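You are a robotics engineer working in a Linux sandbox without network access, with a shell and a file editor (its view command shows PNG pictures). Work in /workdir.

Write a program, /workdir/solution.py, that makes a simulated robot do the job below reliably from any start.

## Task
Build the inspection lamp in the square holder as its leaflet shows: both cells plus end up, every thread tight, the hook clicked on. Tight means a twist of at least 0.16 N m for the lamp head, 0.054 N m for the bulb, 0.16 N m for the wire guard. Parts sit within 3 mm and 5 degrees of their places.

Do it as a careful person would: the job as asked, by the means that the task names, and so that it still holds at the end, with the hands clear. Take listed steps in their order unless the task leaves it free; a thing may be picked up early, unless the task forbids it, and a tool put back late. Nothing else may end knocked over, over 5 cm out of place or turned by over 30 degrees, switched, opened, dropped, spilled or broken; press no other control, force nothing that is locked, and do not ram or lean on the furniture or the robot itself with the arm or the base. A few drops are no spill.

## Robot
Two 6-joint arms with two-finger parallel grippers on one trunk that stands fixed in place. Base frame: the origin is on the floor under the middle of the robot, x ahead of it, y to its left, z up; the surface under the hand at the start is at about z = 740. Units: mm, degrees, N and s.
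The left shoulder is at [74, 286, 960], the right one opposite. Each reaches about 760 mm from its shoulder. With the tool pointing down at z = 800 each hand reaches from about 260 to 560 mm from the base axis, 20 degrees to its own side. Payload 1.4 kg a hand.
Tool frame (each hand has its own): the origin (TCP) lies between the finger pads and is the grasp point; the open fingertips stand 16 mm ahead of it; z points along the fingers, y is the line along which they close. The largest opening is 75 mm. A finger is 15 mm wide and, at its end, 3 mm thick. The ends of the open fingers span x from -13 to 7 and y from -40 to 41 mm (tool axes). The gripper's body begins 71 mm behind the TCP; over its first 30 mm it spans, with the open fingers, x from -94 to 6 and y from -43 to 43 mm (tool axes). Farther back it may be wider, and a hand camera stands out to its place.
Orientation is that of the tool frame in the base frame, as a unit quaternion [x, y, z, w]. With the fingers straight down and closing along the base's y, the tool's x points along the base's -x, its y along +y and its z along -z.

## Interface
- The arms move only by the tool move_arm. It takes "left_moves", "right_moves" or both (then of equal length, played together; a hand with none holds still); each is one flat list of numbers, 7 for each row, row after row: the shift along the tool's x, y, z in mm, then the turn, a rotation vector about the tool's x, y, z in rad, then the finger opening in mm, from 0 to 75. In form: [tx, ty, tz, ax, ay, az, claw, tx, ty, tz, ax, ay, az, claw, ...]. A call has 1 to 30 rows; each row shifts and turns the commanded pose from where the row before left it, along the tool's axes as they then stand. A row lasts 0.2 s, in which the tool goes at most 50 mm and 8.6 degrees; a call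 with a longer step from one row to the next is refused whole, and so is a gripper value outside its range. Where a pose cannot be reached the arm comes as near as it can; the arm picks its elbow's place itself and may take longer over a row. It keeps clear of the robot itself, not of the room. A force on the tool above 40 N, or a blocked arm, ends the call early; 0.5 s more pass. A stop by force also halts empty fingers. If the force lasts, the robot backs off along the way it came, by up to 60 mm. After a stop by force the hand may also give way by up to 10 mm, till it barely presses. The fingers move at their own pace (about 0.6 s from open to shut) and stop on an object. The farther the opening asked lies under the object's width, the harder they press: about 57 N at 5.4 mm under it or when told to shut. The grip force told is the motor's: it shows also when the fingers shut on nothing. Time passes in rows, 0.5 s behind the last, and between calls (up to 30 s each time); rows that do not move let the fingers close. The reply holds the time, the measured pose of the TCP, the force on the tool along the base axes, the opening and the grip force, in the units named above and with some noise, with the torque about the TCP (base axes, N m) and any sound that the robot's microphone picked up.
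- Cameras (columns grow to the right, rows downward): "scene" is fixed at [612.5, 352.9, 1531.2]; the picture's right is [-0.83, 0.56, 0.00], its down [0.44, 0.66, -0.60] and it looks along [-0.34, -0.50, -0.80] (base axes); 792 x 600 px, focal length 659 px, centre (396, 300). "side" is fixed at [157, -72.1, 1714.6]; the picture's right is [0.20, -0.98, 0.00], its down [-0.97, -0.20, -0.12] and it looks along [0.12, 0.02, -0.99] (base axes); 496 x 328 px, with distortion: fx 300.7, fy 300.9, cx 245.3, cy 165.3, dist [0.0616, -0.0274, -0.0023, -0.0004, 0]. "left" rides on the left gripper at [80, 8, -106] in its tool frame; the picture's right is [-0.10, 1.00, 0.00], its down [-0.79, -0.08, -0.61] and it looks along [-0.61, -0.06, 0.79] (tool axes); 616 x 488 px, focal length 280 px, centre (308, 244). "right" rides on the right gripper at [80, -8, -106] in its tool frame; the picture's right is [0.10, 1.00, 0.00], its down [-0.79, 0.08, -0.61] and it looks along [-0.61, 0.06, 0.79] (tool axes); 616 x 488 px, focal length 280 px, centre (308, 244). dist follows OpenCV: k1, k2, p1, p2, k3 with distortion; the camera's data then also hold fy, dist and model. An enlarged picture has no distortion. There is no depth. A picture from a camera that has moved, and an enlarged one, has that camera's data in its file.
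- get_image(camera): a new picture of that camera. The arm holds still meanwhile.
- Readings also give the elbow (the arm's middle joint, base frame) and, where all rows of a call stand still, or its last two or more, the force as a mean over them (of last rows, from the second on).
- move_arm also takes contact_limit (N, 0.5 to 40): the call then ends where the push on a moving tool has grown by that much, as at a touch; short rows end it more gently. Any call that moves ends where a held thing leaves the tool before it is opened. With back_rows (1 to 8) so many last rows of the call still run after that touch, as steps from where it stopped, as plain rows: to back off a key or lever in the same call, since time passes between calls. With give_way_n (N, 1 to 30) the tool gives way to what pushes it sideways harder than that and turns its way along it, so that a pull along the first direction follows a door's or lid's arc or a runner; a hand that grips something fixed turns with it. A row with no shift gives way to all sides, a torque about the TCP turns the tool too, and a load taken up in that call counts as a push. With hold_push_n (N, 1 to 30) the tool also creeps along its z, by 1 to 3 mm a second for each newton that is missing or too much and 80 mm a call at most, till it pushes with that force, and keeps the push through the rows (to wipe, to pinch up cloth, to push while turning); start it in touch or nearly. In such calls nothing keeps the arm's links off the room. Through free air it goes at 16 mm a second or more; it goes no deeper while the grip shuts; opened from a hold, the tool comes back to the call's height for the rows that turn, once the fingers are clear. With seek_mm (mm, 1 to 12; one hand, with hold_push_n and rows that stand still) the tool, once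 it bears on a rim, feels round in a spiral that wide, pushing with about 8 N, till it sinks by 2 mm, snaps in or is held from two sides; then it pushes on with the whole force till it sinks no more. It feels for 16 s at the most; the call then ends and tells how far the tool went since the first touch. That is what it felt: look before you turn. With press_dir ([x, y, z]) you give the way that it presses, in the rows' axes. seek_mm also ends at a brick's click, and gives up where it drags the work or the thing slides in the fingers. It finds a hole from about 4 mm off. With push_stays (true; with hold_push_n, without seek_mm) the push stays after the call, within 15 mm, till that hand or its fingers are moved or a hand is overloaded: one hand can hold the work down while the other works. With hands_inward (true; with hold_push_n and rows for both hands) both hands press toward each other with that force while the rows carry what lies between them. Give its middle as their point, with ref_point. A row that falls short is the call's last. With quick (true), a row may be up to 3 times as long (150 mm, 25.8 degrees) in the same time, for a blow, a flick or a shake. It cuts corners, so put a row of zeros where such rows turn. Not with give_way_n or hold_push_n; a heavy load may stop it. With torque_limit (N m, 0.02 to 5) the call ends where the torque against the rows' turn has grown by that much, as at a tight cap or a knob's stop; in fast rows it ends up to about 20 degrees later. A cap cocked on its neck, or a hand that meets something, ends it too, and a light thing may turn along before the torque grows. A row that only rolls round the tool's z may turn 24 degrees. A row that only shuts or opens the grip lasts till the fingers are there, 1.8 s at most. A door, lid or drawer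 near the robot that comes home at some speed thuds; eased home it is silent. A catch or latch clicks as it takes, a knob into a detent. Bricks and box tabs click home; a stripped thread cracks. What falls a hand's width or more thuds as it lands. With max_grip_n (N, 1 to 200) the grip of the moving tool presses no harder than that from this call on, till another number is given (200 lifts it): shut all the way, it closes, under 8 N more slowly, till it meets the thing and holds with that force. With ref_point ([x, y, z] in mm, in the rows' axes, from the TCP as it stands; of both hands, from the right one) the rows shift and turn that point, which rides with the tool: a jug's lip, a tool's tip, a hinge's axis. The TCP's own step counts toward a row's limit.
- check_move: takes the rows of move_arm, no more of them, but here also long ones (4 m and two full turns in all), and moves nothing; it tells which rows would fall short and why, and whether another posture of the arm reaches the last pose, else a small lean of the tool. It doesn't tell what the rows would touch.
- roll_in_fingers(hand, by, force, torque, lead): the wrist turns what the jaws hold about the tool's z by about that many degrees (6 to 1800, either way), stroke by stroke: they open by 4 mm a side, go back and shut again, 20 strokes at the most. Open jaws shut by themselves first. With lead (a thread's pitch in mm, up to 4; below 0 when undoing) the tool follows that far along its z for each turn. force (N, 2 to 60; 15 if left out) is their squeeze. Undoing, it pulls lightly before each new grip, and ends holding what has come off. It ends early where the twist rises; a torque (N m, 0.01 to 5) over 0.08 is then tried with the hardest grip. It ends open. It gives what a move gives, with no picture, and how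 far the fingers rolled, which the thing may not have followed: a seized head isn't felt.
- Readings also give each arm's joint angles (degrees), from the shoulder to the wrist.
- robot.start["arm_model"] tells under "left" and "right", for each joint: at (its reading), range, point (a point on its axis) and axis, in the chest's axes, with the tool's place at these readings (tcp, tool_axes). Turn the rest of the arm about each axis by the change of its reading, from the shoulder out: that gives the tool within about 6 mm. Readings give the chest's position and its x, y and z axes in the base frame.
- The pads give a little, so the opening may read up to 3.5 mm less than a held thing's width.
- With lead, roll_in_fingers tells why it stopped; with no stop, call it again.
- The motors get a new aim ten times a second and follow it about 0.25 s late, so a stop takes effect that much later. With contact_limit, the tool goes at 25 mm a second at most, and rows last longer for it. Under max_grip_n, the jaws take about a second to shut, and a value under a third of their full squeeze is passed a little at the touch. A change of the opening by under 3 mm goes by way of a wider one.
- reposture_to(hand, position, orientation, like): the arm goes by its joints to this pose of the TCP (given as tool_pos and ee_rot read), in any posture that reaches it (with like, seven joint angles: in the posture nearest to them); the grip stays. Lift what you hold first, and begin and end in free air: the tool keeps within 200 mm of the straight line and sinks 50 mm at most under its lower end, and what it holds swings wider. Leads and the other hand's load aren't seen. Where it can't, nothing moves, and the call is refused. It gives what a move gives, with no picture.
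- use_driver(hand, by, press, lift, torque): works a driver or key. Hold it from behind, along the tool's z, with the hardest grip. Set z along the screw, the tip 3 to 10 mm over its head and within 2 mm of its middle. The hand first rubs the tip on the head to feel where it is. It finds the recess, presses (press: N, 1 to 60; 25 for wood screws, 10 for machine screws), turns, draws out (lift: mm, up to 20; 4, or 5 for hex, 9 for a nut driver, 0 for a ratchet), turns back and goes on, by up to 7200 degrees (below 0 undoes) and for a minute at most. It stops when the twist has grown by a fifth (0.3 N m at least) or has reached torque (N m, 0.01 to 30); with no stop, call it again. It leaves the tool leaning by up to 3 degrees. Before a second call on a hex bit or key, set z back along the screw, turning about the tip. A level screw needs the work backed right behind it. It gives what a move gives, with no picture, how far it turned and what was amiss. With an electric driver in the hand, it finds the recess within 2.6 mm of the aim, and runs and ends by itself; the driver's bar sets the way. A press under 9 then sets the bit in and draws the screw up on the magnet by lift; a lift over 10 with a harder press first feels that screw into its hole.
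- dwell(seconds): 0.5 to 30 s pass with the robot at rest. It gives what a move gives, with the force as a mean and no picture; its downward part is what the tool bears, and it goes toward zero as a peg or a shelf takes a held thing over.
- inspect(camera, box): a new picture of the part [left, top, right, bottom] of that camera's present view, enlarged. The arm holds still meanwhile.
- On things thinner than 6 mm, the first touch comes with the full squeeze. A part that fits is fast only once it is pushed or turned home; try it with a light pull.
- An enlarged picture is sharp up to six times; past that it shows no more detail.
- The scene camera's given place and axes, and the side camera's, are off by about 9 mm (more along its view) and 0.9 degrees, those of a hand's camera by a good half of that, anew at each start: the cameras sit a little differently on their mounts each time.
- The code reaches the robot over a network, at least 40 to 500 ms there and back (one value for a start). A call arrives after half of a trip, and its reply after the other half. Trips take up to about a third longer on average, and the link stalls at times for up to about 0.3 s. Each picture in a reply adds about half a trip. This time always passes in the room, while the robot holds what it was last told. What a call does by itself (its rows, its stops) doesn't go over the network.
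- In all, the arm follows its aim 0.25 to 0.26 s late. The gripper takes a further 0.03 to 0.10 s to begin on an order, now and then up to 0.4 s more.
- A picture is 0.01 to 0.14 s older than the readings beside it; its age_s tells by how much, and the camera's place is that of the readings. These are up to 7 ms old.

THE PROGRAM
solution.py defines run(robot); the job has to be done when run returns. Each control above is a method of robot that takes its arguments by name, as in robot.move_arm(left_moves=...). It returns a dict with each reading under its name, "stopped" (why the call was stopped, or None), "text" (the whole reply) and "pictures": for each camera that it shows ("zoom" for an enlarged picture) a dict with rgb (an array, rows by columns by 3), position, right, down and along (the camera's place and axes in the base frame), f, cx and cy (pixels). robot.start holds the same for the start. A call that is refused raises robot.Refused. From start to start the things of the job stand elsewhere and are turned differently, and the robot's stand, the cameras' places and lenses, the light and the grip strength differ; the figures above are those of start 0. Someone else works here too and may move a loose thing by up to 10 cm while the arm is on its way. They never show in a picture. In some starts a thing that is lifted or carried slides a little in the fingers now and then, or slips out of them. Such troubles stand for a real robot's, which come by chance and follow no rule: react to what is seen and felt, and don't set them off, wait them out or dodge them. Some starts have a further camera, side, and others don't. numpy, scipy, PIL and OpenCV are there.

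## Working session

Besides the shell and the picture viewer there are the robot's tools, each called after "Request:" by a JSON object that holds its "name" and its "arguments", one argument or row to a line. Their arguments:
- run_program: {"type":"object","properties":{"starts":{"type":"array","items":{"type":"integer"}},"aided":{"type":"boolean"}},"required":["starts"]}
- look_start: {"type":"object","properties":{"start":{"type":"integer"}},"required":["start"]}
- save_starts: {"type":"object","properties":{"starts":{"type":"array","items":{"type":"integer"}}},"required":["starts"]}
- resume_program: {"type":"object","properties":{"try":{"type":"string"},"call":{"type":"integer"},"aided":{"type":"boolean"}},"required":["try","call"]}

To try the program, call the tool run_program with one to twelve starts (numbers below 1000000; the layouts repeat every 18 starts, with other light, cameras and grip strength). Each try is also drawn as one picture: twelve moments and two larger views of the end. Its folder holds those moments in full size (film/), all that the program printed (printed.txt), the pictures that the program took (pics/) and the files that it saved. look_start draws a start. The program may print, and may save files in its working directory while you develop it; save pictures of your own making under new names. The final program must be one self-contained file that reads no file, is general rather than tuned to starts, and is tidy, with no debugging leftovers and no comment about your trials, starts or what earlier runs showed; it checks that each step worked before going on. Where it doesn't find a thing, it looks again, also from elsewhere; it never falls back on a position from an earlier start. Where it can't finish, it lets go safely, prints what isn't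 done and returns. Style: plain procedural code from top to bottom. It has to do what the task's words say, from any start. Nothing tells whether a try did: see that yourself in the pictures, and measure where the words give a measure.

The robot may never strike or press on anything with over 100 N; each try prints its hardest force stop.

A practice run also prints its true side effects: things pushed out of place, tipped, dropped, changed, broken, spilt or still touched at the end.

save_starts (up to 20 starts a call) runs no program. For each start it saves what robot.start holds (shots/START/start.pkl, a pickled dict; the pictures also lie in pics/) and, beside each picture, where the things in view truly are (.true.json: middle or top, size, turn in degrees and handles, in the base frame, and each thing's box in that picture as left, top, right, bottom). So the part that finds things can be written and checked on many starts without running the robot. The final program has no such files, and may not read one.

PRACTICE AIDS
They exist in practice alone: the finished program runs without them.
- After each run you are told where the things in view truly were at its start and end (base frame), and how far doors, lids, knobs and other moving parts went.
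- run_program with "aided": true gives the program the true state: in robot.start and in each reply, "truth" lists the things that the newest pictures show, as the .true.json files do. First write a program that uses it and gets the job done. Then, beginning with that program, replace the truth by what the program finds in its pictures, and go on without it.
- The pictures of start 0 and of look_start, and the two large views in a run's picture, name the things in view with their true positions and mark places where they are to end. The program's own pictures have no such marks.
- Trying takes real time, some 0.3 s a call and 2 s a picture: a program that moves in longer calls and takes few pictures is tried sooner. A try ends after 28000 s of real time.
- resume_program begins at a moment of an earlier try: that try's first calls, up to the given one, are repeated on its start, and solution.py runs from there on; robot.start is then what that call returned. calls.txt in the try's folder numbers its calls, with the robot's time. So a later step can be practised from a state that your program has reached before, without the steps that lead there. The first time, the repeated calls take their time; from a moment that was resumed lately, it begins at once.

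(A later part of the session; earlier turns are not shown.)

```bash
cd /workdir; wc -l src/*.py; cat src/j_steps.py
```

```text
   89 src/a_geo.py
   49 src/b_kin.py
  151 src/c_shapes.py
  145 src/d_filter.py
  193 src/e_vision.py
   85 src/f_search.py
  181 src/g_plan.py
  112 src/h_move.py
   63 src/i_find.py
  389 src/j_steps.py
 1457 total


# ---------------------------------------------------------------- the steps

def joint(base, clear, narrows, low, inside, seat):
    """What a part goes onto and, over that one's foot, heights of the part's foot: where it clears all, where it
    meets narrow places, to where it is lowered, under which it has got in, and where it ends."""
    return dict(base=base, clear=clear, narrows=narrows, low=low, inside=inside, seat=seat)


FIT = {'handle': joint('holder', 28.7, (28.7, 23), 1, 8, 5),
       'cell 1': joint('handle', 108.6, (108.6,), 77, 86, 8),
       'cell 2': joint('handle', 108.6, (108.6,), 77, 86, 58),
       'head': joint('handle', 108.6, (108.6,), 102.5, 107, 100.2),
       'reflector': joint('head', 35.6, (35.6,), 27, 32, 22),
       'bulb': joint('head', 37.7, (35.6,), 28, 33, 22.6),
       'globe': joint('head', 74, (37.9, 28.6), 19.5, 25.5, 22),
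       'guard': joint('head', 92, (28.6,), 23, 27.9, 22),
       'hook': joint('guard', 86.8, (86.8,), 79, 83.5, 79.6)}
ORDER = list(FIT)
# For each thread, the squeeze and the twist in N m at which a stroke stops.
THREAD = dict(head=(20, .25), bulb=(14, .09), guard=(35, .25))


def lamp():
    """The holder and what is built on it."""
    return [name for name in things() if name == 'holder' or BODY[name]['parent'] in SHAPE]


def offset(name):
    """How far a part is from the axis of what it goes onto, and how high over that one's foot."""
    x, y, z = relation(FIT[name]['base'], name)[0][:3, 3]
    return np.hypot(x, y), z


def upright_on(name, base, height):
    """A part's pose in the middle of another, turned as it is now."""
    return frame(UP * height, spin(step_of(relation(base, name)[0])[5]))


def rocked(tilt):
    """The lamp has been touched and may stand otherwise in its holder."""
    if 'handle' in lamp():
        pose = frame(UP * FIT['handle']['seat'], spin(squared(heading_of(BODY['handle']['pose']))))
        add_body('handle', 'holder', pose, doubts(.5, .2, tilt, 1.2))


def squared(angle):
    return np.round(angle / (90 * DEG)) * 90 * DEG


def look_at_joint(hand, name):
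    """Measure a part and what it goes onto. With the head on, only the handle's foot tells how high it is."""
    base, mouth = FIT[name]['base'], FIT[name]['narrows'][0]
    if name == 'head' and name in lamp():
        return look(hand, [name, 'holder', base])[:2]
    below = [base] + (['handle'] if base == 'head' else [])
    return look(hand, [name] + below, np.r_[bounds(name), bounds(base, mouth - 36)])[:2]


def holding(hand, name):
    return ARM[hand]['told'] == 0 and abs(ARM[hand]['opening'] - GRIP[kind_of(name)][1]) < 6


def close_on(hand, name, squeeze):
    grip(hand, 0, squeeze)
    if not holding(hand, name):
        raise Trouble(f'the fingers missed the {name}')
    hand_over(name, hand, doubts(1.5, 1, 2, yaw_doubt(name, 3)))


def let_go(hand, name, base, height, doubt):
    """Open the fingers. If something keeps them from opening, they do not stay braced against it."""
    grip(hand, opening_for(name))
    if ARM[hand]['opening'] < opening_for(name) - 5:
        grip(hand, max(ARM[hand]['opening'] - 3, 0))
    add_body(name, base, upright_on(name, base, height), doubt)
    rocked(.15)


def take_hold(name, plan):
    """Steer the open hand onto a part by sight, and grip it."""
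    hand, heading, tilt = plan['hand'], plan['pick'], plan['tilt']
    take_turn(hand)
    travel(hand, backed(grip_pose(name, place_of(name), heading, tilt), 60), opening_for(name))
    for short in (9, 0, 0, 0):
        if look(hand, [name])[0] < .45:
            raise Trouble(f'the {name} is not where it was')
        goal = grip_pose(name, place_of(name) + UP * short, heading, tilt)
        if not short and np.linalg.norm(place_of(hand) - goal[:3, 3]) < 1.8:
            break
        settle(hand, goal)
    close_on(hand, name, GRIP[kind_of(name)][2])


def pick_up(name, plan):
    take_hold(name, plan)
    glide(plan['hand'], raised(aimed(plan['hand']), 35))
    if look(plan['hand'], [name])[0] < .4:
        raise Trouble(f'the {name} is not seen in the hand')


def over(name, base, height, heading):
    """The tool's pose that has its load upright on the axis of the base, at this height."""
    B, tool = pose_of(base) @ frame(UP * height), inverse(BODY[name]['pose'])
    yaw = heading - heading_of(B @ tool)
    return B @ frame(axes=spin(squared(yaw) if base == 'holder' else yaw)) @ tool


def jiggle(hand, goal, radius):
    """Lower the load with a small circling and shaking, so that it finds its way in."""
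    drop = aimed(hand)[2, 3] - goal[2, 3]
    way = between(raised(goal, drop), goal, max(.35, drop / 28))
    fade = np.minimum(1, np.arange(len(way))[::-1] / 4)
    way[:, :2, 3] += radius * fade[:, None] * np.array([spin(k * 50 * DEG)[:2, 0] for k in range(len(way))])
    play(hand, way, shake=1.8 * fade)


def set_down(hand, name):
    """Stand the held part on a free spot of the mat."""
    for spot in free_spots():
        add_body('spot', 'table', frame((*spot[:2], 0)), np.zeros(6))
        headings = outward(hand, spot) + SWINGS
        marks = ease_of_holds(hand, name, [over(name, 'spot', 0, heading) for heading in headings], 35)
        heading = headings[(marks - .1 * SWINGS ** 2).argmax()]
        if marks.max() > .4 and route(hand, over(name, 'spot', 30, heading), ARM[hand]['opening']) is not None:
            break
    else:
        raise Trouble(f'there is no room to put the {name} down')
    travel(hand, over(name, 'spot', 30, heading))
    slid(name, 1.5, 2)
    look(hand, [name] + [other for other in things() if 0 < np.linalg.norm(place_of(other) - place_of(name)) < 130])
    settle(hand, over(name, 'spot', 10, heading))
    jiggle(hand, over(name, 'spot', -3, heading), 0)
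    let_go(hand, name, 'spot', 0, doubts(2, .1, .1, yaw_doubt(name, 3)))
    hand_over(name, 'table', np.zeros(6))
    back_off(hand)
    if look(hand, [name])[0] < .45:
        raise Trouble(f'the {name} does not stand where it was put')


def move_aside(name):
    """Take a part to a place where it is not in the way and is easier to get at. Tells whether that could be done."""
    plan = next(filter(None, (plan_transfer(name, spot, 35) for spot in free_spots()[:4])), None)
    if plan:
        STATE['moving'] = name
        STATE['failed'].append((name, plan['hand'], plan['tilt']))
        pick_up(name, plan)
        set_down(plan['hand'], name)
        STATE['moving'] = None
    return plan is not None


def align(hand, name, height, heading, tolerance):
    """Steer the held part over its joint by sight."""
    for _ in range(5):
        settle(hand, over(name, FIT[name]['base'], height, heading))
        slid(name, .1, .1)
        if min(look_at_joint(hand, name)) < .4:
            raise Trouble(f'the {name} is not seen over its place')
        if offset(name)[0] < tolerance:
            return


def bring(name, plan):
    """Carry the held part to just over the lamp."""
    hand, heading, base, clear = plan['hand'], plan['put'], FIT[name]['base'], FIT[name]['clear']
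    travel(hand, over(name, base, clear + 22, heading))
    slid(name, 1.5, 2)
    look_at_joint(hand, name)
    align(hand, name, clear + 10, heading, 2 if clear > FIT[name]['narrows'][0] + 5 else 9)


def work_in(name, plan):
    """Get the held part past its narrow places: line it up, lower it lightly, look, and if it is caught begin anew."""
    hand, heading, spec = plan['hand'], plan['put'], FIT[name]
    for attempt in range(14):
        ahead = [level for level in spec['narrows'] if level < offset(name)[1] + 3]
        if ahead and offset(name)[1] > spec['inside']:
            glide(hand, raised(aimed(hand), max(0, ahead[0] + 6 - aimed_height(hand, name))), stride=3)
            rocked(.3)
            align(hand, name, ahead[0] + 4, heading, 1)
        for level in ahead:
            jiggle(hand, over(name, spec['base'], max(level - 5.5, spec['low']), heading), min(.3 + .2 * attempt, 1.2))
            if offset(name)[1] > level - 2:
                break
        else:
            if aimed_height(hand, name) > spec['low'] + 1:
                jiggle(hand, over(name, spec['base'], spec['low'], heading), .3)
        rocked(1.2)
        slid(name, .5, 2)
        if look_at_joint(hand, name)[0] >= .4 and offset(name)[1] < spec['inside']:
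            return
    raise Trouble(f'the {name} does not go in')


def aimed_height(hand, name):
    return offset(name)[1] + aimed(hand)[2, 3] - place_of(hand)[2]


def headings_between(first, last):
    return np.linspace(first, last, 2 + int(abs(last - first) / (8.3 * DEG)))[1:]


def screw(name, plan):
    """Turn the held part home, stroke by stroke, till two strokes in a row stop on the twist with the part down."""
    hand, tilt, (first, last) = plan['hand'], plan['tilt'], plan['swing']
    base, seat = FIT[name]['base'], FIT[name]['seat']
    (squeeze, twist), height, stops, slips = THREAD[name], offset(name)[1], 0, 0
    axis, start = frame(place_of(name)), aimed(hand)
    for _ in range(36):
        turns = headings_between(0, last - heading_of(start))
        stopped = play(hand, [axis @ frame(axes=spin(turn)) @ inverse(axis) @ start for turn in turns],
                       torque_limit=twist)['stopped']
        let_go(hand, name, base, max(seat, height - .5), doubts(.1, .7, .15, yaw_doubt(name, 12)))
        if look_at_joint(hand, name)[0] < .4:
            raise Trouble(f'the {name} is not seen on its thread')
        height, stops = offset(name)[1], stops + 1 if stopped else 0
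        if stops >= 2 and height < seat + 1.5:
            return
        slips += height < seat + .5 and not stopped
        axis, start = frame(place_of(name)), grip_pose(name, place_of(name) - UP * 2.5, first, tilt)
        play(hand, [grip_pose(name, place_of(name) + UP * 1.5, heading, tilt)
                    for heading in headings_between(heading_of(aimed(hand)), first)])
        close_on(hand, name, min(squeeze * 1.3 ** max(0, slips - 1), 2.2 * squeeze))
    raise Trouble(f'the {name} does not get tight')


def press_on(name, plan):
    """Push the held hook down by steps till it clicks, and keep the soft arm from straying meanwhile."""
    hand = plan['hand']
    rocked(.3)
    goal = over(name, FIT[name]['base'], FIT[name]['seat'], plan['put'])
    for _ in range(9):
        if STATE['clicked']:
            break
        stray = place_of(hand) - goal[:3, 3]
        glide(hand, frame((*-.9 * stray[:2], -3)) @ aimed(hand), stride=1.5)
    glide(hand, goal, stride=3)
    if not STATE['clicked']:
        raise Trouble('the hook did not click')


def seated(name):
    T = relation(FIT[name]['base'], name)[0]
    return name in lamp() and T[2, 3] < FIT[name]['seat'] + 2.5 and T[2, 2] > np.cos(5 * DEG)


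def check_seat(hand, name):
    """See that the part which was let go sits in its place. The first cell has to be out of sight."""
    base, seat = FIT[name]['base'], FIT[name]['seat']
    if name == 'cell 1':
        look(hand, [base])
        if seen_at(hand, name, base, frame(UP * FIT[name]['low']), doubts(.5, 5, 1, 0)):
            raise Trouble(f'the {name} sticks out of the handle')
        add_body(name, base, frame(UP * seat), doubts(.3, 1, .3, 0))
    elif look_at_joint(hand, name)[0] < .4 or not seated(name):
        raise Trouble(f'the {name} does not sit in its place')


def plan_for(name):
    """The plan for putting a part on the lamp, as things will stand once the parts before it are on."""
    spec, present = FIT[name], dict(BODY)
    for earlier in set(ORDER[:ORDER.index(name)]) - set(lamp()):
        BODY[earlier] = dict(BODY[earlier], parent=FIT[earlier]['base'], pose=frame(UP * FIT[earlier]['seat']))
    end = offset(name)[1] if name in lamp() else spec['low'] if kind_of(name) == 'cell' else spec['seat']
    rise = 12 if name in lamp() else spec['clear'] + 22 - end
    plan = plan_transfer(name, carry(pose_of(spec['base']), UP * end), rise, lamp())
    BODY.update(present)
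    return plan


def apart(name, other):
    return np.linalg.norm((place_of(name) - place_of(other))[:2])


def make_way_for(name):
    """Give the plan for a part, or None. If need be, move that part or its nearest neighbours aside first."""
    for _ in range(3):
        plan = plan_for(name)
        near = sorted((apart(name, other), other) for other in ORDER if other not in lamp())
        if plan or not any(move_aside(other) for distance, other in near if distance < 130):
            return plan
    return plan_for(name)


def add_part(name):
    """Put a part on the lamp and make it fast, from the table or from where it already is on the lamp."""
    if seated(name) and name not in THREAD and (name != 'hook' or STATE['clicked']):
        return
    if lamp() == ['holder']:
        for other in ORDER:
            if apart(other, 'holder') < 30 and not move_aside(other):
                raise Trouble(f'the {other} cannot be taken out of the holder')
        for other in ORDER:
            make_way_for(other)
    plan = make_way_for(name)
    if plan is None:
        raise Trouble(f'the {name} cannot be brought to its place')
    STATE['moving'] = name
    STATE['failed'].append((name, plan['hand'], plan['tilt']))
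    if name in lamp():
        take_hold(name, plan)
    else:
        pick_up(name, plan)
        STATE['clicked'] = False
        bring(name, plan)
    work_in(name, plan)
    if name in THREAD:
        screw(name, plan)
    else:
        if name == 'hook':
            press_on(name, plan)
        let_go(plan['hand'], name, FIT[name]['base'], FIT[name]['seat'], doubts(.5, 1.5, 2.5, yaw_doubt(name, 3)))
    back_off(plan['hand'])
    check_seat(plan['hand'], name)


def empty_hand(hand):
    """After a trouble: leave what the hand holds safely, on the lamp if it is in and else on the mat, and draw back."""
    name = held_by(hand)
    if name:
        grip(hand, ARM[hand]['told'], GRIP[kind_of(name)][2])
        aside, height = offset(name) if FIT[name]['base'] in lamp() else (99, 0)
        if aside < 15 and (height < FIT[name]['inside'] or not holding(hand, name)):
            let_go(hand, name, FIT[name]['base'], height, doubts(1, 3, 3, yaw_doubt(name, 12)))
        elif holding(hand, name):
            if aside < 15:
                glide(hand, raised(aimed(hand), max(0, FIT[name]['clear'] + 22 - height)), stride=4)
                rocked(.3)
            return set_down(hand, name)
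        else:
            del BODY[name]
    grip(hand, max(ARM[hand]['told'], opening_for(name) if name else 50))
    back_off(hand, 70)


def find_again(name):
    """After a trouble: see whether a part is on the lamp, and else search the table for it."""
    if name in lamp():
        camera, spec, pose = STATE['busy'] or 'scene', FIT[name], BODY[name]['pose']
        del BODY[name]
        look(camera, [spec['base']])
        for height in (pose[2, 3], spec['seat'], spec['low'], *spec['narrows']):
            if seen_at(camera, name, spec['base'], frame(UP * height, pose[:3, :3]),
                       doubts(1.5, 2.5, 4, yaw_doubt(name, 20))):
                return
        if name == 'cell 1':
            # It is out of sight in the handle. If it is not, the other cell will sink out of sight too.
            return add_body(name, spec['base'], frame(UP * spec['seat']), doubts(.3, 1, .3, 0))
    BODY.pop(name, None)
    survey([part for part in ORDER if part not in BODY], 1)


def build():
    for name in ORDER:
        STATE['moving'] = None
        for attempt in range(6):
            try:
                if attempt:
                    if STATE['busy']:
                        empty_hand(STATE['busy'])
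                    find_again(STATE['moving'])
                add_part(name)
                break
            except Trouble as trouble:
                print(f'{name}: {trouble}')
        else:
            raise Trouble('not done: ' + ', '.join(ORDER[ORDER.index(name):]))


def run(robot):
    begin(robot)
    try:
        for hand in HANDS:
            view = snap(hand, carry(pose_of(hand), [(7, -55, -30), (7, 55, -30), (7, 0, 16), (-30, 0, -20)]), 12)
            measure(view, 'fingers ' + hand)
            park(hand)
        survey(SEARCH_ORDER, 5)
        build()
        print('The lamp is built.')
    except Trouble as trouble:
        print(f'The lamp is not finished; {trouble}.')
    try:
        if STATE['busy'] and ARM[STATE['busy']]['told'] == 0:
            empty_hand(STATE['busy'])
        take_turn(None)
    except Trouble as trouble:
        print(f'The hand is not parked: {trouble}.')
```

```bash
cd /workdir; cat dev/q10.py; cat dev/w.py; cat dev/mk.sh; cat dev/ed.py
```

```text
_work_in=work_in
def descend(hand,goal,short,radius,shake,sweep,heading):
    a=spin(heading)[:,0];start=aimed(hand);drop=start[2,3]-goal[2,3]
    goal=frame(-a*short)@goal
    way=between(raised(goal,drop),goal,max(.35,drop/28))
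    fade=np.minimum(1,np.arange(len(way))[::-1]/4)
    way[:,:2,3]+=radius*fade[:,None]*np.array([spin(k*50*DEG)[:2,0] for k in range(len(way))])
    way[:,:3,3]-=np.outer(sweep*np.clip((np.arange(len(way))/len(way)-.45)/.55,0,1),a)
    play(hand,way,shake=shake*fade)
VAR1=[(0,.3,1.8,0),(1.2,.3,1.8,0),(2.2,.3,1.8,0),(0,.3,1.8,5),(1.2,0,1.2,0)]
VAR2=[(0,.3,1.8,0),(.8,.3,1.8,0),(1.6,.3,1.8,0),(0,.3,1.8,5),(.8,0,1.2,0),(0,.3,1.8,2.5),(0,.3,2.6,0)]
def work_in(name,plan):
    if name=='globe' and not DEV.get('did'):
        DEV['did']=1;hand,heading=plan['hand'],plan['put'];k2=int(DEV['t'])%7;DEV['save']=0;DEV['verbose']=0
        def attempt(level,v,tag,centre):
            glide(hand,raised(aimed(hand),max(0,level+6-aimed_height(hand,name))),stride=3);rocked(.3)
            align(hand,name,level+4,heading,1)
            r=np.zeros(3)
            if centre:
                loosen('reflector',doubts(.6,0,.3,0));look(hand,['reflector'],np.r_[bounds('reflector'),bounds('head')]);r=(place_of('reflector')-place_of('head'))*(1,1,0)
            z0=offset(name)[1]
            descend(hand,frame(r)@over(name,'head',level-5.5,heading),*v,heading)
            rocked(1.2);slid(name,.5,2);look_at_joint(hand,name);ok=offset(name)[1]<level-2
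            say('TRIAL',tag,v,int(ok),'z0 %.1f z %.1f r %.1f'%(z0,offset(name)[1],np.linalg.norm(r)));return ok
        for k in range(15):
            if attempt(37.9,VAR1[k%5],'A',1):
                for _ in range(2): attempt(28.6,VAR2[k2%7],'B',0);k2+=1
        glide(hand,raised(aimed(hand),max(0,44-aimed_height(hand,name))),stride=3);rocked(.3);look_at_joint(hand,name)
        raise _T('stop')
    _work_in(name,plan)
_run2=run
import traceback
DEV['echo']=0
def rel(base,name):
    T,_,C=relation(base,name);R=T[:3,:3]
    return 'at %s tilt %s sd %s'%(T[:3,3].round(2),(R[:2,2]/DEG).round(1),np.sqrt((R@C[:3,:3]@R.T).diagonal()).round(2))
def tr(*n):
    try: return ' '.join('%s%s z%s t%s y%s'%(a,b[:2],c[0],d,e) for a,b,c,d,e in true_of(*n))
    except Exception: return ''
def _wrap(fn,after=None,before=None):
    f=globals()[fn]
    def g(*a,**k):
        if before: before(*a,**k)
        r=f(*a,**k)
        if after: after(r,*a,**k)
        return r
    globals()[fn]=g
def _plan(p): return None if p is None else '%s tilt %d pick %d put %d swing %d..%d'%(p['hand'],round(p['tilt']/DEG),p['pick']/DEG,p['put']/DEG,p['swing'][0]/DEG,p['swing'][1]/DEG)
_wrap('look_at_joint',lambda r,h,n:say('joint',h,n,np.round(r,2),rel(FIT[n]['base'],n),'|',tr(kind_of(n)) if n[:4]!='cell' else ''))
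_wrap('jiggle',lambda r,h,g,rad:say('jiggle r',rad,held_by(h),rel(FIT[held_by(h)]['base'],held_by(h))[:48] if FIT[held_by(h)]['base'] in BODY else '',DEV['last'].get(h+'_contact_force')))
_wrap('grip',lambda r,h,o,f=200:say('gripped',ARM[h]['opening'],r[h+'_gripper_force']) if not o else 0)
_wrap('plan_transfer',lambda r,n,f,*a:say('PLAN',n,place_of(n).round(),'->',f.round(),_plan(r),'cpu %d'%time.process_time()))
_wrap('search',lambda r,s,n:say('FOUND',n,s[0][0]['camera'],place_of(n).round(),'|',tr(kind_of(n))) if n in BODY else 0)
_wrap('seen_at',lambda r,c,n,*a:say('seen_at',n,r))
_wrap('go_to_viewpoint',lambda r,c,l:say('viewpoint',c,l,r,'t',DEV.get('t'),'cpu %d'%time.process_time()))
for _n in ('move_aside','set_down','empty_hand','find_again','screw','work_in','press_on','check_seat','bring','pick_up','park'):
    _wrap(_n,before=lambda *a,_n=_n:say('>>',_n,[x for x in a if isinstance(x,str)],'t',DEV.get('t')))
def _ck(n):
    DEV['k']=DEV.get('k',0)+1;say('PART',n,'t',DEV.get('t'));keep('%d'%DEV['calls'])
_wrap('add_part',lambda r,n:say('DONE',n),_ck)
_T=Trouble
class Trouble(_T):
    def __init__(s,m): _T.__init__(s,m);say('TROUBLE',m,'|',tr(*[k for k in SHAPE if k in m]))
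_run=run
def run(robot):
    try: _run(Spy(robot))
    except BaseException:
        print(traceback.format_exc());_print(traceback.format_exc()[-600:])
    L=open('log.txt').read().split('\n')
    _print('; '.join(l.split('TROUBLE')[1].split('|')[0].strip() for l in L if 'TROUBLE' in l)[:400],'||',[l for l in L if l.startswith('The ')],'t',DEV.get('t'))
#!/bin/sh
cd /workdir; cat src/*.py > dev/core.py; cat dev/core.py dev/dbg.py > dev/lib.py
if [ -n "$1" ]; then cd dev; cat lib.py "$@" > ../solution.py; fi
def sub(f,a,b):
    p='/workdir/src/'+f+'.py';s=open(p).read();assert s.count(a)==1,(f,a,s.count(a));open(p,'w').write(s.replace(a,b))
def span(f,a,z,b):
    p='/workdir/src/'+f+'.py';s=open(p).read();i=s.index(a);j=s.index(z,i) if z else len(s);open(p,'w').write(s[:i]+b+s[j:])
```

```bash
cd /workdir; cat src/a_geo.py src/b_kin.py src/c_shapes.py src/d_filter.py
```

```text
"""Builds the inspection lamp in its square holder.

The hands lean outward to reach the lamp, so the threads are turned by strokes of the whole arm.
One Kalman filter holds the errors of the arms and cameras and the poses of the parts; it is fed
by fitting the parts' outlines to enlarged pictures. Units are mm, rad and N.
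"""
import re

import cv2
import numpy as np
from scipy.sparse.csgraph import dijkstra
from scipy.spatial import ConvexHull
from scipy.spatial.transform import Rotation

DEG = np.pi / 180
HANDS = ('left', 'right')
TABLE = 740.0
UP = np.array([0.0, 0.0, 1.0])


class Trouble(Exception):
    """A step that did not work."""


# ---------------------------------------------------------------- frames

def unit(v):
    return v / np.linalg.norm(v, axis=-1, keepdims=True)


def frame(place=(0, 0, 0), axes=np.eye(3)):
    T = np.eye(4)
    T[:3, :3], T[:3, 3] = axes, place
    return T


def spin(angle):
    return Rotation.from_rotvec(UP * angle).as_matrix()


def carry(T, points):
    return np.asarray(points, float) @ T[:3, :3].T + T[:3, 3]


def inverse(T):
    return np.linalg.inv(T)


def motion(step):
    """The frame that a shift and a rotation vector lead to."""
    return frame(step[:3], Rotation.from_rotvec(step[3:]).as_matrix())


def step_of(T):
    return np.r_[T[:3, 3], Rotation.from_matrix(T[:3, :3]).as_rotvec()]


def skew(v):
    return np.cross(np.eye(3), v)


def adjoint(T):
    R = T[:3, :3]
    return np.block([[R, skew(T[:3, 3]) @ R], [np.zeros((3, 3)), R]])


def leaning(heading, tilt):
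    """Tool axes with the fingers leaning from straight down toward a heading."""
    return Rotation.from_euler('ZY', [heading, -tilt]).as_matrix() @ np.diag([-1.0, 1.0, -1.0])


def heading_of(T):
    return np.arctan2(-T[0, 1], T[1, 1])


def between(A, B, stride=25.0, turn=5 * DEG):
    """Poses on the straight way from A, which is left out, to B."""
    shift, swing = B[:3, 3] - A[:3, 3], step_of(inverse(A) @ B)[3:]
    n = int(max(1, np.ceil(np.linalg.norm(shift) / stride), np.ceil(np.linalg.norm(swing) / turn)))
    part = np.arange(1, n + 1)[:, None] / n
    poses = np.tile(A, (n, 1, 1))
    poses[:, :3, 3] += part * shift
    poses[:, :3, :3] = A[:3, :3] @ Rotation.from_rotvec(part * swing).as_matrix()
    return poses


def raised(T, height):
    return frame(UP * height) @ T


# ---------------------------------------------------------------- arm kinematics

JOINTS = [0, 1, 3, 4, 5, 6]
ARM = {}


def learn_arms(start):
    chest = frame(start['chest position'], np.array(start['chest axes']).T)
    for hand in HANDS:
        model = start['arm_model'][hand]
        points = carry(chest, np.array(model['point'])[JOINTS])
        axes = unit(np.array(model['axis'])[JOINTS] @ chest[:3, :3].T)
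        screws = np.zeros((6, 4, 4))
        screws[:, :3, :3], screws[:, :3, 3] = [skew(a) for a in axes], np.cross(points, axes)
        tool = frame(model['tcp'], Rotation.from_matrix(np.array(model['tool_axes']).T).as_matrix())
        ARM[hand] = dict(points=points, axes=axes, screws=screws, tool=chest @ tool,
                         zero=np.array(model['at'])[JOINTS] * DEG, range=np.array(model['range'])[JOINTS] * DEG)


def chain(hand, q):
    """The tool's pose, and a point on each joint's axis and that axis, for one posture or many."""
    arm = ARM[hand]
    T, points, axes = np.broadcast_to(np.eye(4), q.shape[:-1] + (4, 4)), [], []
    for j, K in enumerate(arm['screws']):
        points.append(T[..., :3, :3] @ arm['points'][j] + T[..., :3, 3])
        axes.append(T[..., :3, :3] @ arm['axes'][j])
        angle = (q[..., j] - arm['zero'][j])[..., None, None]
        T = T @ (np.eye(4) + np.sin(angle) * K + (1 - np.cos(angle)) * (K @ K))
    return T @ arm['tool'], np.stack(points, -2), np.stack(axes, -2)


def postures(hand, poses):
    """Elbow-up joint angles for these tool poses, and whether each was found."""
    arm = ARM[hand]
    q = np.tile(np.array([0, 25, 95, 40, 90, 0]) * DEG, poses.shape[:-2] + (1,))
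    out = poses[..., :3, 3] - arm['points'][0]
    q[..., 0] = np.arctan2(out[..., 1], out[..., 0]) * np.sign(arm['axes'][0][2])
    for _ in range(12):
        T, points, axes = chain(hand, q)
        swing = np.cross(T[..., :3, :3], poses[..., :3, :3], axis=-2).sum(-1) / 2
        miss = np.concatenate([(poses - T)[..., :3, 3] / 200, swing], -1)
        if np.abs(miss).max() < 1e-6:
            break
        J = np.concatenate([np.cross(axes, T[..., None, :3, 3] - points) / 200, axes], -1)
        step = np.linalg.solve(J @ J.swapaxes(-1, -2) + 1e-4 * np.eye(6), J @ miss[..., None])[..., 0]
        q = q + step / np.maximum(1, np.abs(step).max(-1, keepdims=True) / .5)
    return q, np.abs(miss).max(-1) < 1e-3


# ---------------------------------------------------------------- shapes

def turned(section, rings=(), rough=0.04, clear=False):
    """A solid of revolution. Its (radius, height) section runs anticlockwise; rough is its doubt."""
    section, filled = np.array(section, float), np.zeros((1300, 400), np.uint8)
    if not clear:
        cv2.fillPoly(filled, [np.round(section * 10 + (0, 30)).astype(np.int32)], 1)
    return dict(section=section, rings=rings, rough=rough, filled=cv2.erode(filled, np.ones((5, 5), np.uint8)))


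def hull(corners, lines=(), rough=0.15):
    return dict(planes=np.unique(ConvexHull(corners).equations.round(4), axis=0), lines=lines, rough=rough)


def block(x, y, low, high):
    c = np.array([(i, j, k) for i in (-x, x) for j in (-y, y) for k in (low, high)])
    return hull(c, [(c[i], c[i | bit]) for i in range(8) for bit in (1, 2, 4) if not i & bit])


def wire(path, radius, rough=0.3):
    return dict(path=np.array(path, float), radius=radius, rough=rough)


def arc(x, z, across, tall, first, last, n=9):
    return [(x + across * np.cos(a), z + tall * np.sin(a)) for a in np.linspace(first, last, n) * DEG]


def holder_walls():
    section = [(19.6, 4.7), (25.4, 4.7), (25.4, 28.7), (23.5, 28.7), (19.6, 23.0)]
    walls = []
    for k, half in enumerate((25.4, 19.6, 25.4, 19.6)):
        a, b = (np.array([(x, y, z) for x, z in section]) @ spin(90 * DEG * k).T for y in (-half, half))
        walls.append(hull(np.r_[a, b], list(zip(a, b)) + ([] if k % 2 else [a[1:3], b[1:3]])))
    return walls


def fingers(opening):
    """Both fingers and the gripper's body, in the tool's frame."""
    rim = np.array(FINGER_RIM)
    plate = np.array([(7, 0, 16), (-8.5, 0, 16), (7, 2.5, 16), (-8.5, 2.5, 16), (7, 7.5, -11), (-28, 7.5, -11)])
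    root = np.array([(7, 0, -8), (-27, 0, -8), (7, 7, -8), (7, 2, -62), (7, 27, -62), (-80, 2, -62), (-80, 27, -62)])
    solids = [hull([(x, y, z) for x in (-90, 7) for y in (-45, 45) for z in (-60, -92)]),
              hull([(x, y, z) for x in (-72, -16) for y in (-28, 28) for z in (-92, -200)])]
    for side in (-1, 1):
        line, tip, base = ((points + (0, opening / 2, 0)) * (1, side, 1) for points in (rim, plate, root))
        solids += [hull(tip), hull(base), wire(line, 0, 0.1)]
    return solids


FINGER_RIM = [(7, 20.6, -42), (7, 15.6, -30), (7, 7.7, -11.3), (7, 6.3, -4), (7, 4.5, 6), (6.5, 2.84, 16.9),
              (6.5, 0, 15.8), (-3.6, 0, 16), (-9.3, 0, 10.5), (-21.8, .25, -4.5), (-36, 1.4, -20)]

SHAPE = dict(
    holder=[block(31.6, 49.7, 0, 4.7)] + holder_walls(),
    stand=[block(21.9, 28.0, 0, 20.6), wire([(x, y, 20.6) for x, y in arc(0, 0, 7.4, 7.4, 0, 360, 13)], 0)],
    handle=[block(18.85, 18.85, 1.5, 26.8),
            turned([(13.5, 26.8), (18.4, 26.8), (18.4, 99.2), (13.5, 99.2)], rough=0.3),
            turned([(13.53, 99.2), (16.19, 99.2), (16.19, 108.6), (13.53, 108.6)])],
    cell=[turned([(0, 0), (12, 0), (13.05, 1.05), (13.05, 47.8), (12, 48.85), (0, 48.85)],
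                 [(13.05, 34), (10.43, 48.85)])],
    head=[turned([(0, 0), (25.7, 0), (25.7, 21.7), (0, 21.7)], rough=0.4),
          turned([(19.62, 21.7), (22.56, 21.7), (22.56, 28.6), (19.62, 28.6)]),
          turned([(7.11, 21.7), (9.53, 21.7), (9.53, 35.63), (7.11, 35.63)])],
    reflector=[turned([(10.18, 0), (16.07, 0), (16.07, 15.9), (15.11, 15.9), (10.18, 1)])],
    bulb=[turned([(0, 0), (3.8, 0), (6.78, 3.4), (6.78, 14.7), (7.8, 17.6), (10.8, 22.4), (12.47, 25.7)]
                 + arc(0, 40.2, 12.47, 10.3, 0, 90))],
    globe=[turned([(0, 0), (19, 0), (19, 53.7), (17, 60.7), (11.95, 65.8), (0, 67.9)], [(16.9, 0)], clear=True)],
    guard=[turned([(22.8, 0), (26.8, 0), (26.8, 18), (22.8, 18)], rough=0.3),
           turned([(0, 76.2), (10.84, 76.2), (10.84, 79.7), (3.92, 79.7), (3.92, 85.8), (2.9, 86.8), (0, 86.8)]),
           wire([(x, y, 44.9) for x, y in arc(0, 0, 25.8, 25.8, 0, 360, 13)], 1.24, 0.5)]
    + [wire(np.array([(24.84, 0, 18), (24.84, 0, 59.85), (19, 0, 71.9), (10.9, 0, 76.4)]) @ spin(60 * DEG * k).T, 1.24)
       for k in range(6)],
    hook=[turned([(0, 0), (11, 0), (11.81, .8), (11.81, 16.6), (11, 17.36), (0, 17.36)]),
          wire([(0, 0, 17.4), (0, 0, 24.6)] + [(x, 0, z) for x, z in arc(0, 40.8, 11.96, 11.96, -50, 190)], 2.06)])

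# The radius and height of the upright cylinder that holds each thing.
SIZE = dict(holder=(58, 29), stand=(35, 21), handle=(25, 109), cell=(13, 50), head=(26, 36), reflector=(16, 16),
            bulb=(13, 51), globe=(19, 69), guard=(28, 87), hook=(14, 55))
# The turn after which a thing looks the same again, in degrees; round things are left out.
PERIOD = dict(holder=180, stand=180, handle=90, guard=60, hook=360)


def attitudes(kind):
    """The ways in which a thing may stand at the origin."""
    return [frame(axes=spin(yaw * DEG)) for yaw in range(0, PERIOD.get(kind, 1), 40 if kind == 'hook' else 20)]


def dotted(a, b, spacing):
    a, b = np.asarray(a, float), np.asarray(b, float)
    n = max(1, round(np.linalg.norm(b - a) / spacing))
    return a + np.outer((np.arange(n) + .5) / n, b - a), np.tile(unit(b - a), (n, 1))


def edges_of(solid, eye, spacing):
    """The lines that a solid shows to an eye, each as points and tangents."""
    if 'lines' in solid:
        return [dotted(a, b, spacing) for a, b in solid['lines']]
    if 'path' in solid:
        sides = (-solid['radius'], solid['radius']) if solid['radius'] else (0,)
        pieces = [(a, b, unit(np.cross(b - a, eye - a))) for a, b in zip(solid['path'], solid['path'][1:])]
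        return [dotted(a + s * out, b + s * out, spacing) for a, b, out in pieces for s in sides]
    section, after = solid['section'], np.roll(solid['section'], -1, 0)
    distance, bearing = np.hypot(eye[0], eye[1]), np.arctan2(eye[1], eye[0])
    normals = unit(after - section)[:, ::-1] * (1, -1)
    lines, circles = [], [(r, z, None) for r, z in solid['rings']]
    for i, ((r, z), (next_r, next_z), (out, up)) in enumerate(zip(section, after, normals)):
        grazing = (r - up / out * (eye[2] - z)) / distance if out > 1e-6 else 1
        for a in (np.arccos(grazing) * np.array([1, -1]) + bearing if abs(grazing) < 1 else ()):
            u = np.array([np.cos(a), np.sin(a)])
            lines.append(dotted([*u * r, z], [*u * next_r, next_z], spacing))
        if r > 1e-6:
            circles.append((r, z, None if normals[i] @ normals[i - 1] < .5 else normals[[i - 1, i]]))
    for r, z, faces in circles:
        n = max(6, int(np.pi * r / spacing))
        for a in (np.arange(2 * n).reshape(2, n) + .5) * np.pi / n - np.pi / 2:
            if faces is not None:
                front = [out * (distance * np.cos(a) - r) + up * (eye[2] - z) > 0 for out, up in faces]
                a = a[front[0] != front[1]]
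            c, s = np.cos(a + bearing), np.sin(a + bearing)
            lines.append((np.c_[r * c, r * s, 0 * c + z], np.c_[-s, c, 0 * c]))
    return lines


def hides(solid, points, eye):
    """Which points a solid hides from the eye."""
    if 'planes' in solid:
        a, b = (p @ solid['planes'][:, :3].T + solid['planes'][:, 3] + .25 for p in (points, eye))
        crossing = a / (a - b + 1e-9)
        return np.where(a > b, crossing, 0).max(1, initial=0) < np.where(a < b, crossing, 1).min(1, initial=1)
    (_, low), (radius, high) = solid['section'].min(0), solid['section'].max(0)
    ray, reach = unit(eye - points), np.hypot(radius, (high - low) / 2)
    nearest = ((UP * (low + high) / 2 - points) * ray).sum(1)
    steps = np.maximum(nearest[:, None] + np.arange(-reach, reach, .7), 0)
    x, y, z = np.moveaxis(points[:, None] + ray[:, None] * steps[..., None], -1, 0)
    row, column = np.clip(z * 10 + 30.5, 0, 1299), np.minimum(np.hypot(x, y) * 10 + .5, 399)
    return solid['filled'][row.astype(int), column.astype(int)].any(1)


def outline(shape, T, spacing, others=()):
    """The edge points that a camera sees of a shape at T: place, tangent, line number and doubt."""
    eye = inverse(T)[:3, 3]
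    lines = [(*line, solid['rough']) for solid in shape for line in edges_of(solid, eye, spacing)]
    dots = np.vstack([np.c_[p, t, np.tile((k, rough), (len(p), 1))] for k, (p, t, rough) in enumerate(lines)])
    for solids, U in [(shape, T), *others]:
        back = inverse(U)
        for solid in solids:
            if 'path' not in solid:
                dots = dots[~hides(solid, carry(back @ T, dots[:, :3]), back[:3, 3])]
    return dots


# ---------------------------------------------------------------- what is where: a Kalman filter

BODY = {}
STATE = {}
SLOP = np.array([.12, .12, .12, .2, .25, .15]) * DEG


def kind_of(name):
    return name.split()[0]


def add_body(name, parent, pose, doubt):
    """Enter a body anew, with its pose in its parent's frame and the doubt along its own axes."""
    slot = STATE['slots'].setdefault(name, len(STATE['cov']) + np.arange(len(doubt)))
    STATE['cov'] = cov = np.pad(STATE['cov'], (0, max(0, slot[-1] + 1 - len(STATE['cov']))))
    cov[slot], cov[:, slot] = 0, 0
    cov[slot, slot] = np.square(doubt)
    BODY[name] = dict(parent=parent, pose=pose, slot=slot)


def doubts(across, up, tilt, yaw):
    return np.array([across, across, up, tilt * DEG, tilt * DEG, yaw * DEG])


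def yaw_doubt(name, doubt):
    return doubt if name in PERIOD else 0


def loosen(name, doubt):
    slot = BODY[name]['slot']
    STATE['cov'][slot, slot] += np.square(doubt)


def slid(name, shift, turn):
    """A held part may have moved in the fingers, above all by turning between their pads."""
    A, slot = adjoint(inverse(BODY[name]['pose'])), BODY[name]['slot']
    doubt = np.array([shift, shift / 3, shift, turn / 6 * DEG, turn * DEG, turn / 6 * DEG])
    STATE['cov'][np.ix_(slot, slot)] += A @ np.diag(doubt ** 2) @ A.T
    loosen(name, doubts(0, 0, 0, yaw_doubt(name, turn / 2)))


def true_joints(hand):
    return ARM[hand]['q'] + BODY[hand]['pose'].reshape(2, 6).sum(0)


def pose_of(name):
    if name is None:
        return np.eye(4)
    if name in HANDS:
        return chain(name, true_joints(name))[0]
    return pose_of(BODY[name]['parent']) @ BODY[name]['pose']


def place_of(name):
    return pose_of(name)[:3, 3]


def sway(name):
    """How a body moves in the room with each number of the filter's state."""
    if name is None:
        return np.zeros((6, len(STATE['cov'])))
    J = sway(BODY[name]['parent'])
    if name in HANDS:
        _, points, axes = chain(name, true_joints(name))
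        J[:, BODY[name]['slot']] += np.tile(np.c_[np.cross(points, axes), axes].T, 2)
    else:
        J[:, BODY[name]['slot']] += adjoint(pose_of(name))
    return J


def relation(base, name):
    """A body's pose in another's frame, its derivative by the state, and its covariance."""
    T = pose_of(name)
    H = adjoint(inverse(T)) @ (sway(name) - sway(base))
    return inverse(pose_of(base)) @ T, H, H @ STATE['cov'] @ H.T


def absorb(base, name, found, weight, pull=np.zeros(6)):
    """Take in a measured pose of a body in another's frame."""
    cov, total = STATE['cov'], np.zeros(len(STATE['cov']))
    for _ in range(3):
        T, H, C = relation(base, name)
        gain = cov @ H.T @ inverse(np.eye(6) + weight @ C)
        change = gain @ (weight @ (step_of(inverse(T) @ found) + H @ total) + pull) - total
        total += change
        for key, body in BODY.items():
            part = change[body['slot']]
            body['pose'] = body['pose'] + part if key in HANDS else body['pose'] @ motion(part)
    cov = cov - gain @ weight @ H @ cov
    STATE['cov'] = (cov + cov.T) / 2


def hand_over(name, parent, doubt):
    """A body now rides on another one."""
    T, H, _ = relation(parent, name)
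    through = np.eye(len(STATE['cov']))
    through[BODY[name]['slot']] = H
    STATE['cov'] = through @ STATE['cov'] @ through.T
    BODY[name].update(parent=parent, pose=T)
    loosen(name, doubt)


def note_readings(reply):
    """Keep the arms' readings. The play of the joints is known the less the farther they went."""
    for hand in HANDS:
        arm = ARM[hand]
        T = frame(reply[hand + '_tool_pos'], Rotation.from_quat(reply[hand + '_ee_rot']).as_matrix())
        q = postures(hand, T)[0]
        went = np.abs(q - arm.get('q', q)) / DEG
        keep, slot = np.exp(-went / 1.5 - went.max() / 15 - .03), BODY[hand]['slot']
        STATE['cov'][slot[6:]] *= keep[:, None]
        STATE['cov'][:, slot[6:]] *= keep
        BODY[hand]['pose'][6:] *= keep
        loosen(hand, np.r_[np.full(6, .03 * DEG * np.sqrt(went.max())), SLOP * np.sqrt(1 - keep ** 2)])
        arm.update(q=q, read=T, opening=reply[hand + '_gripper_width'])
    if re.search('heard:.*(snap|click)', reply['text']):
        STATE['clicked'] = True


def camera_pose(picture):
    axes = np.c_[picture['right'], picture['down'], picture['along']]
    return frame(picture['position'], Rotation.from_matrix(axes).as_matrix())


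def begin(robot):
    start = robot.start
    learn_arms(start)
    BODY.clear()
    STATE.update(robot=robot, cov=np.zeros((0, 0)), slots={}, lens={}, busy=None, failed=[])
    add_body('table', None, frame(UP * TABLE), doubts(0, 2, .05, 0))
    for hand in HANDS:
        add_body(hand, None, np.zeros(12), np.r_[np.full(6, 2 * DEG), SLOP])
        add_body('fingers ' + hand, hand, np.eye(4), doubts(.1, .1, .1, .1))
    note_readings(start)
    for camera in (*HANDS, 'scene'):
        picture = start['pictures'][camera]
        STATE['lens'][camera] = view_of(camera, picture)
        if camera in HANDS:
            ARM[camera].update(aim=ARM[camera]['read'], told=75)
            mount = inverse(ARM[camera]['read']) @ camera_pose(picture)
            add_body('camera ' + camera, camera, mount, doubts(3.2, 7, .35, .35))
        else:
            add_body('camera ' + camera, None, camera_pose(picture), doubts(6, 12, .65, .65))
```

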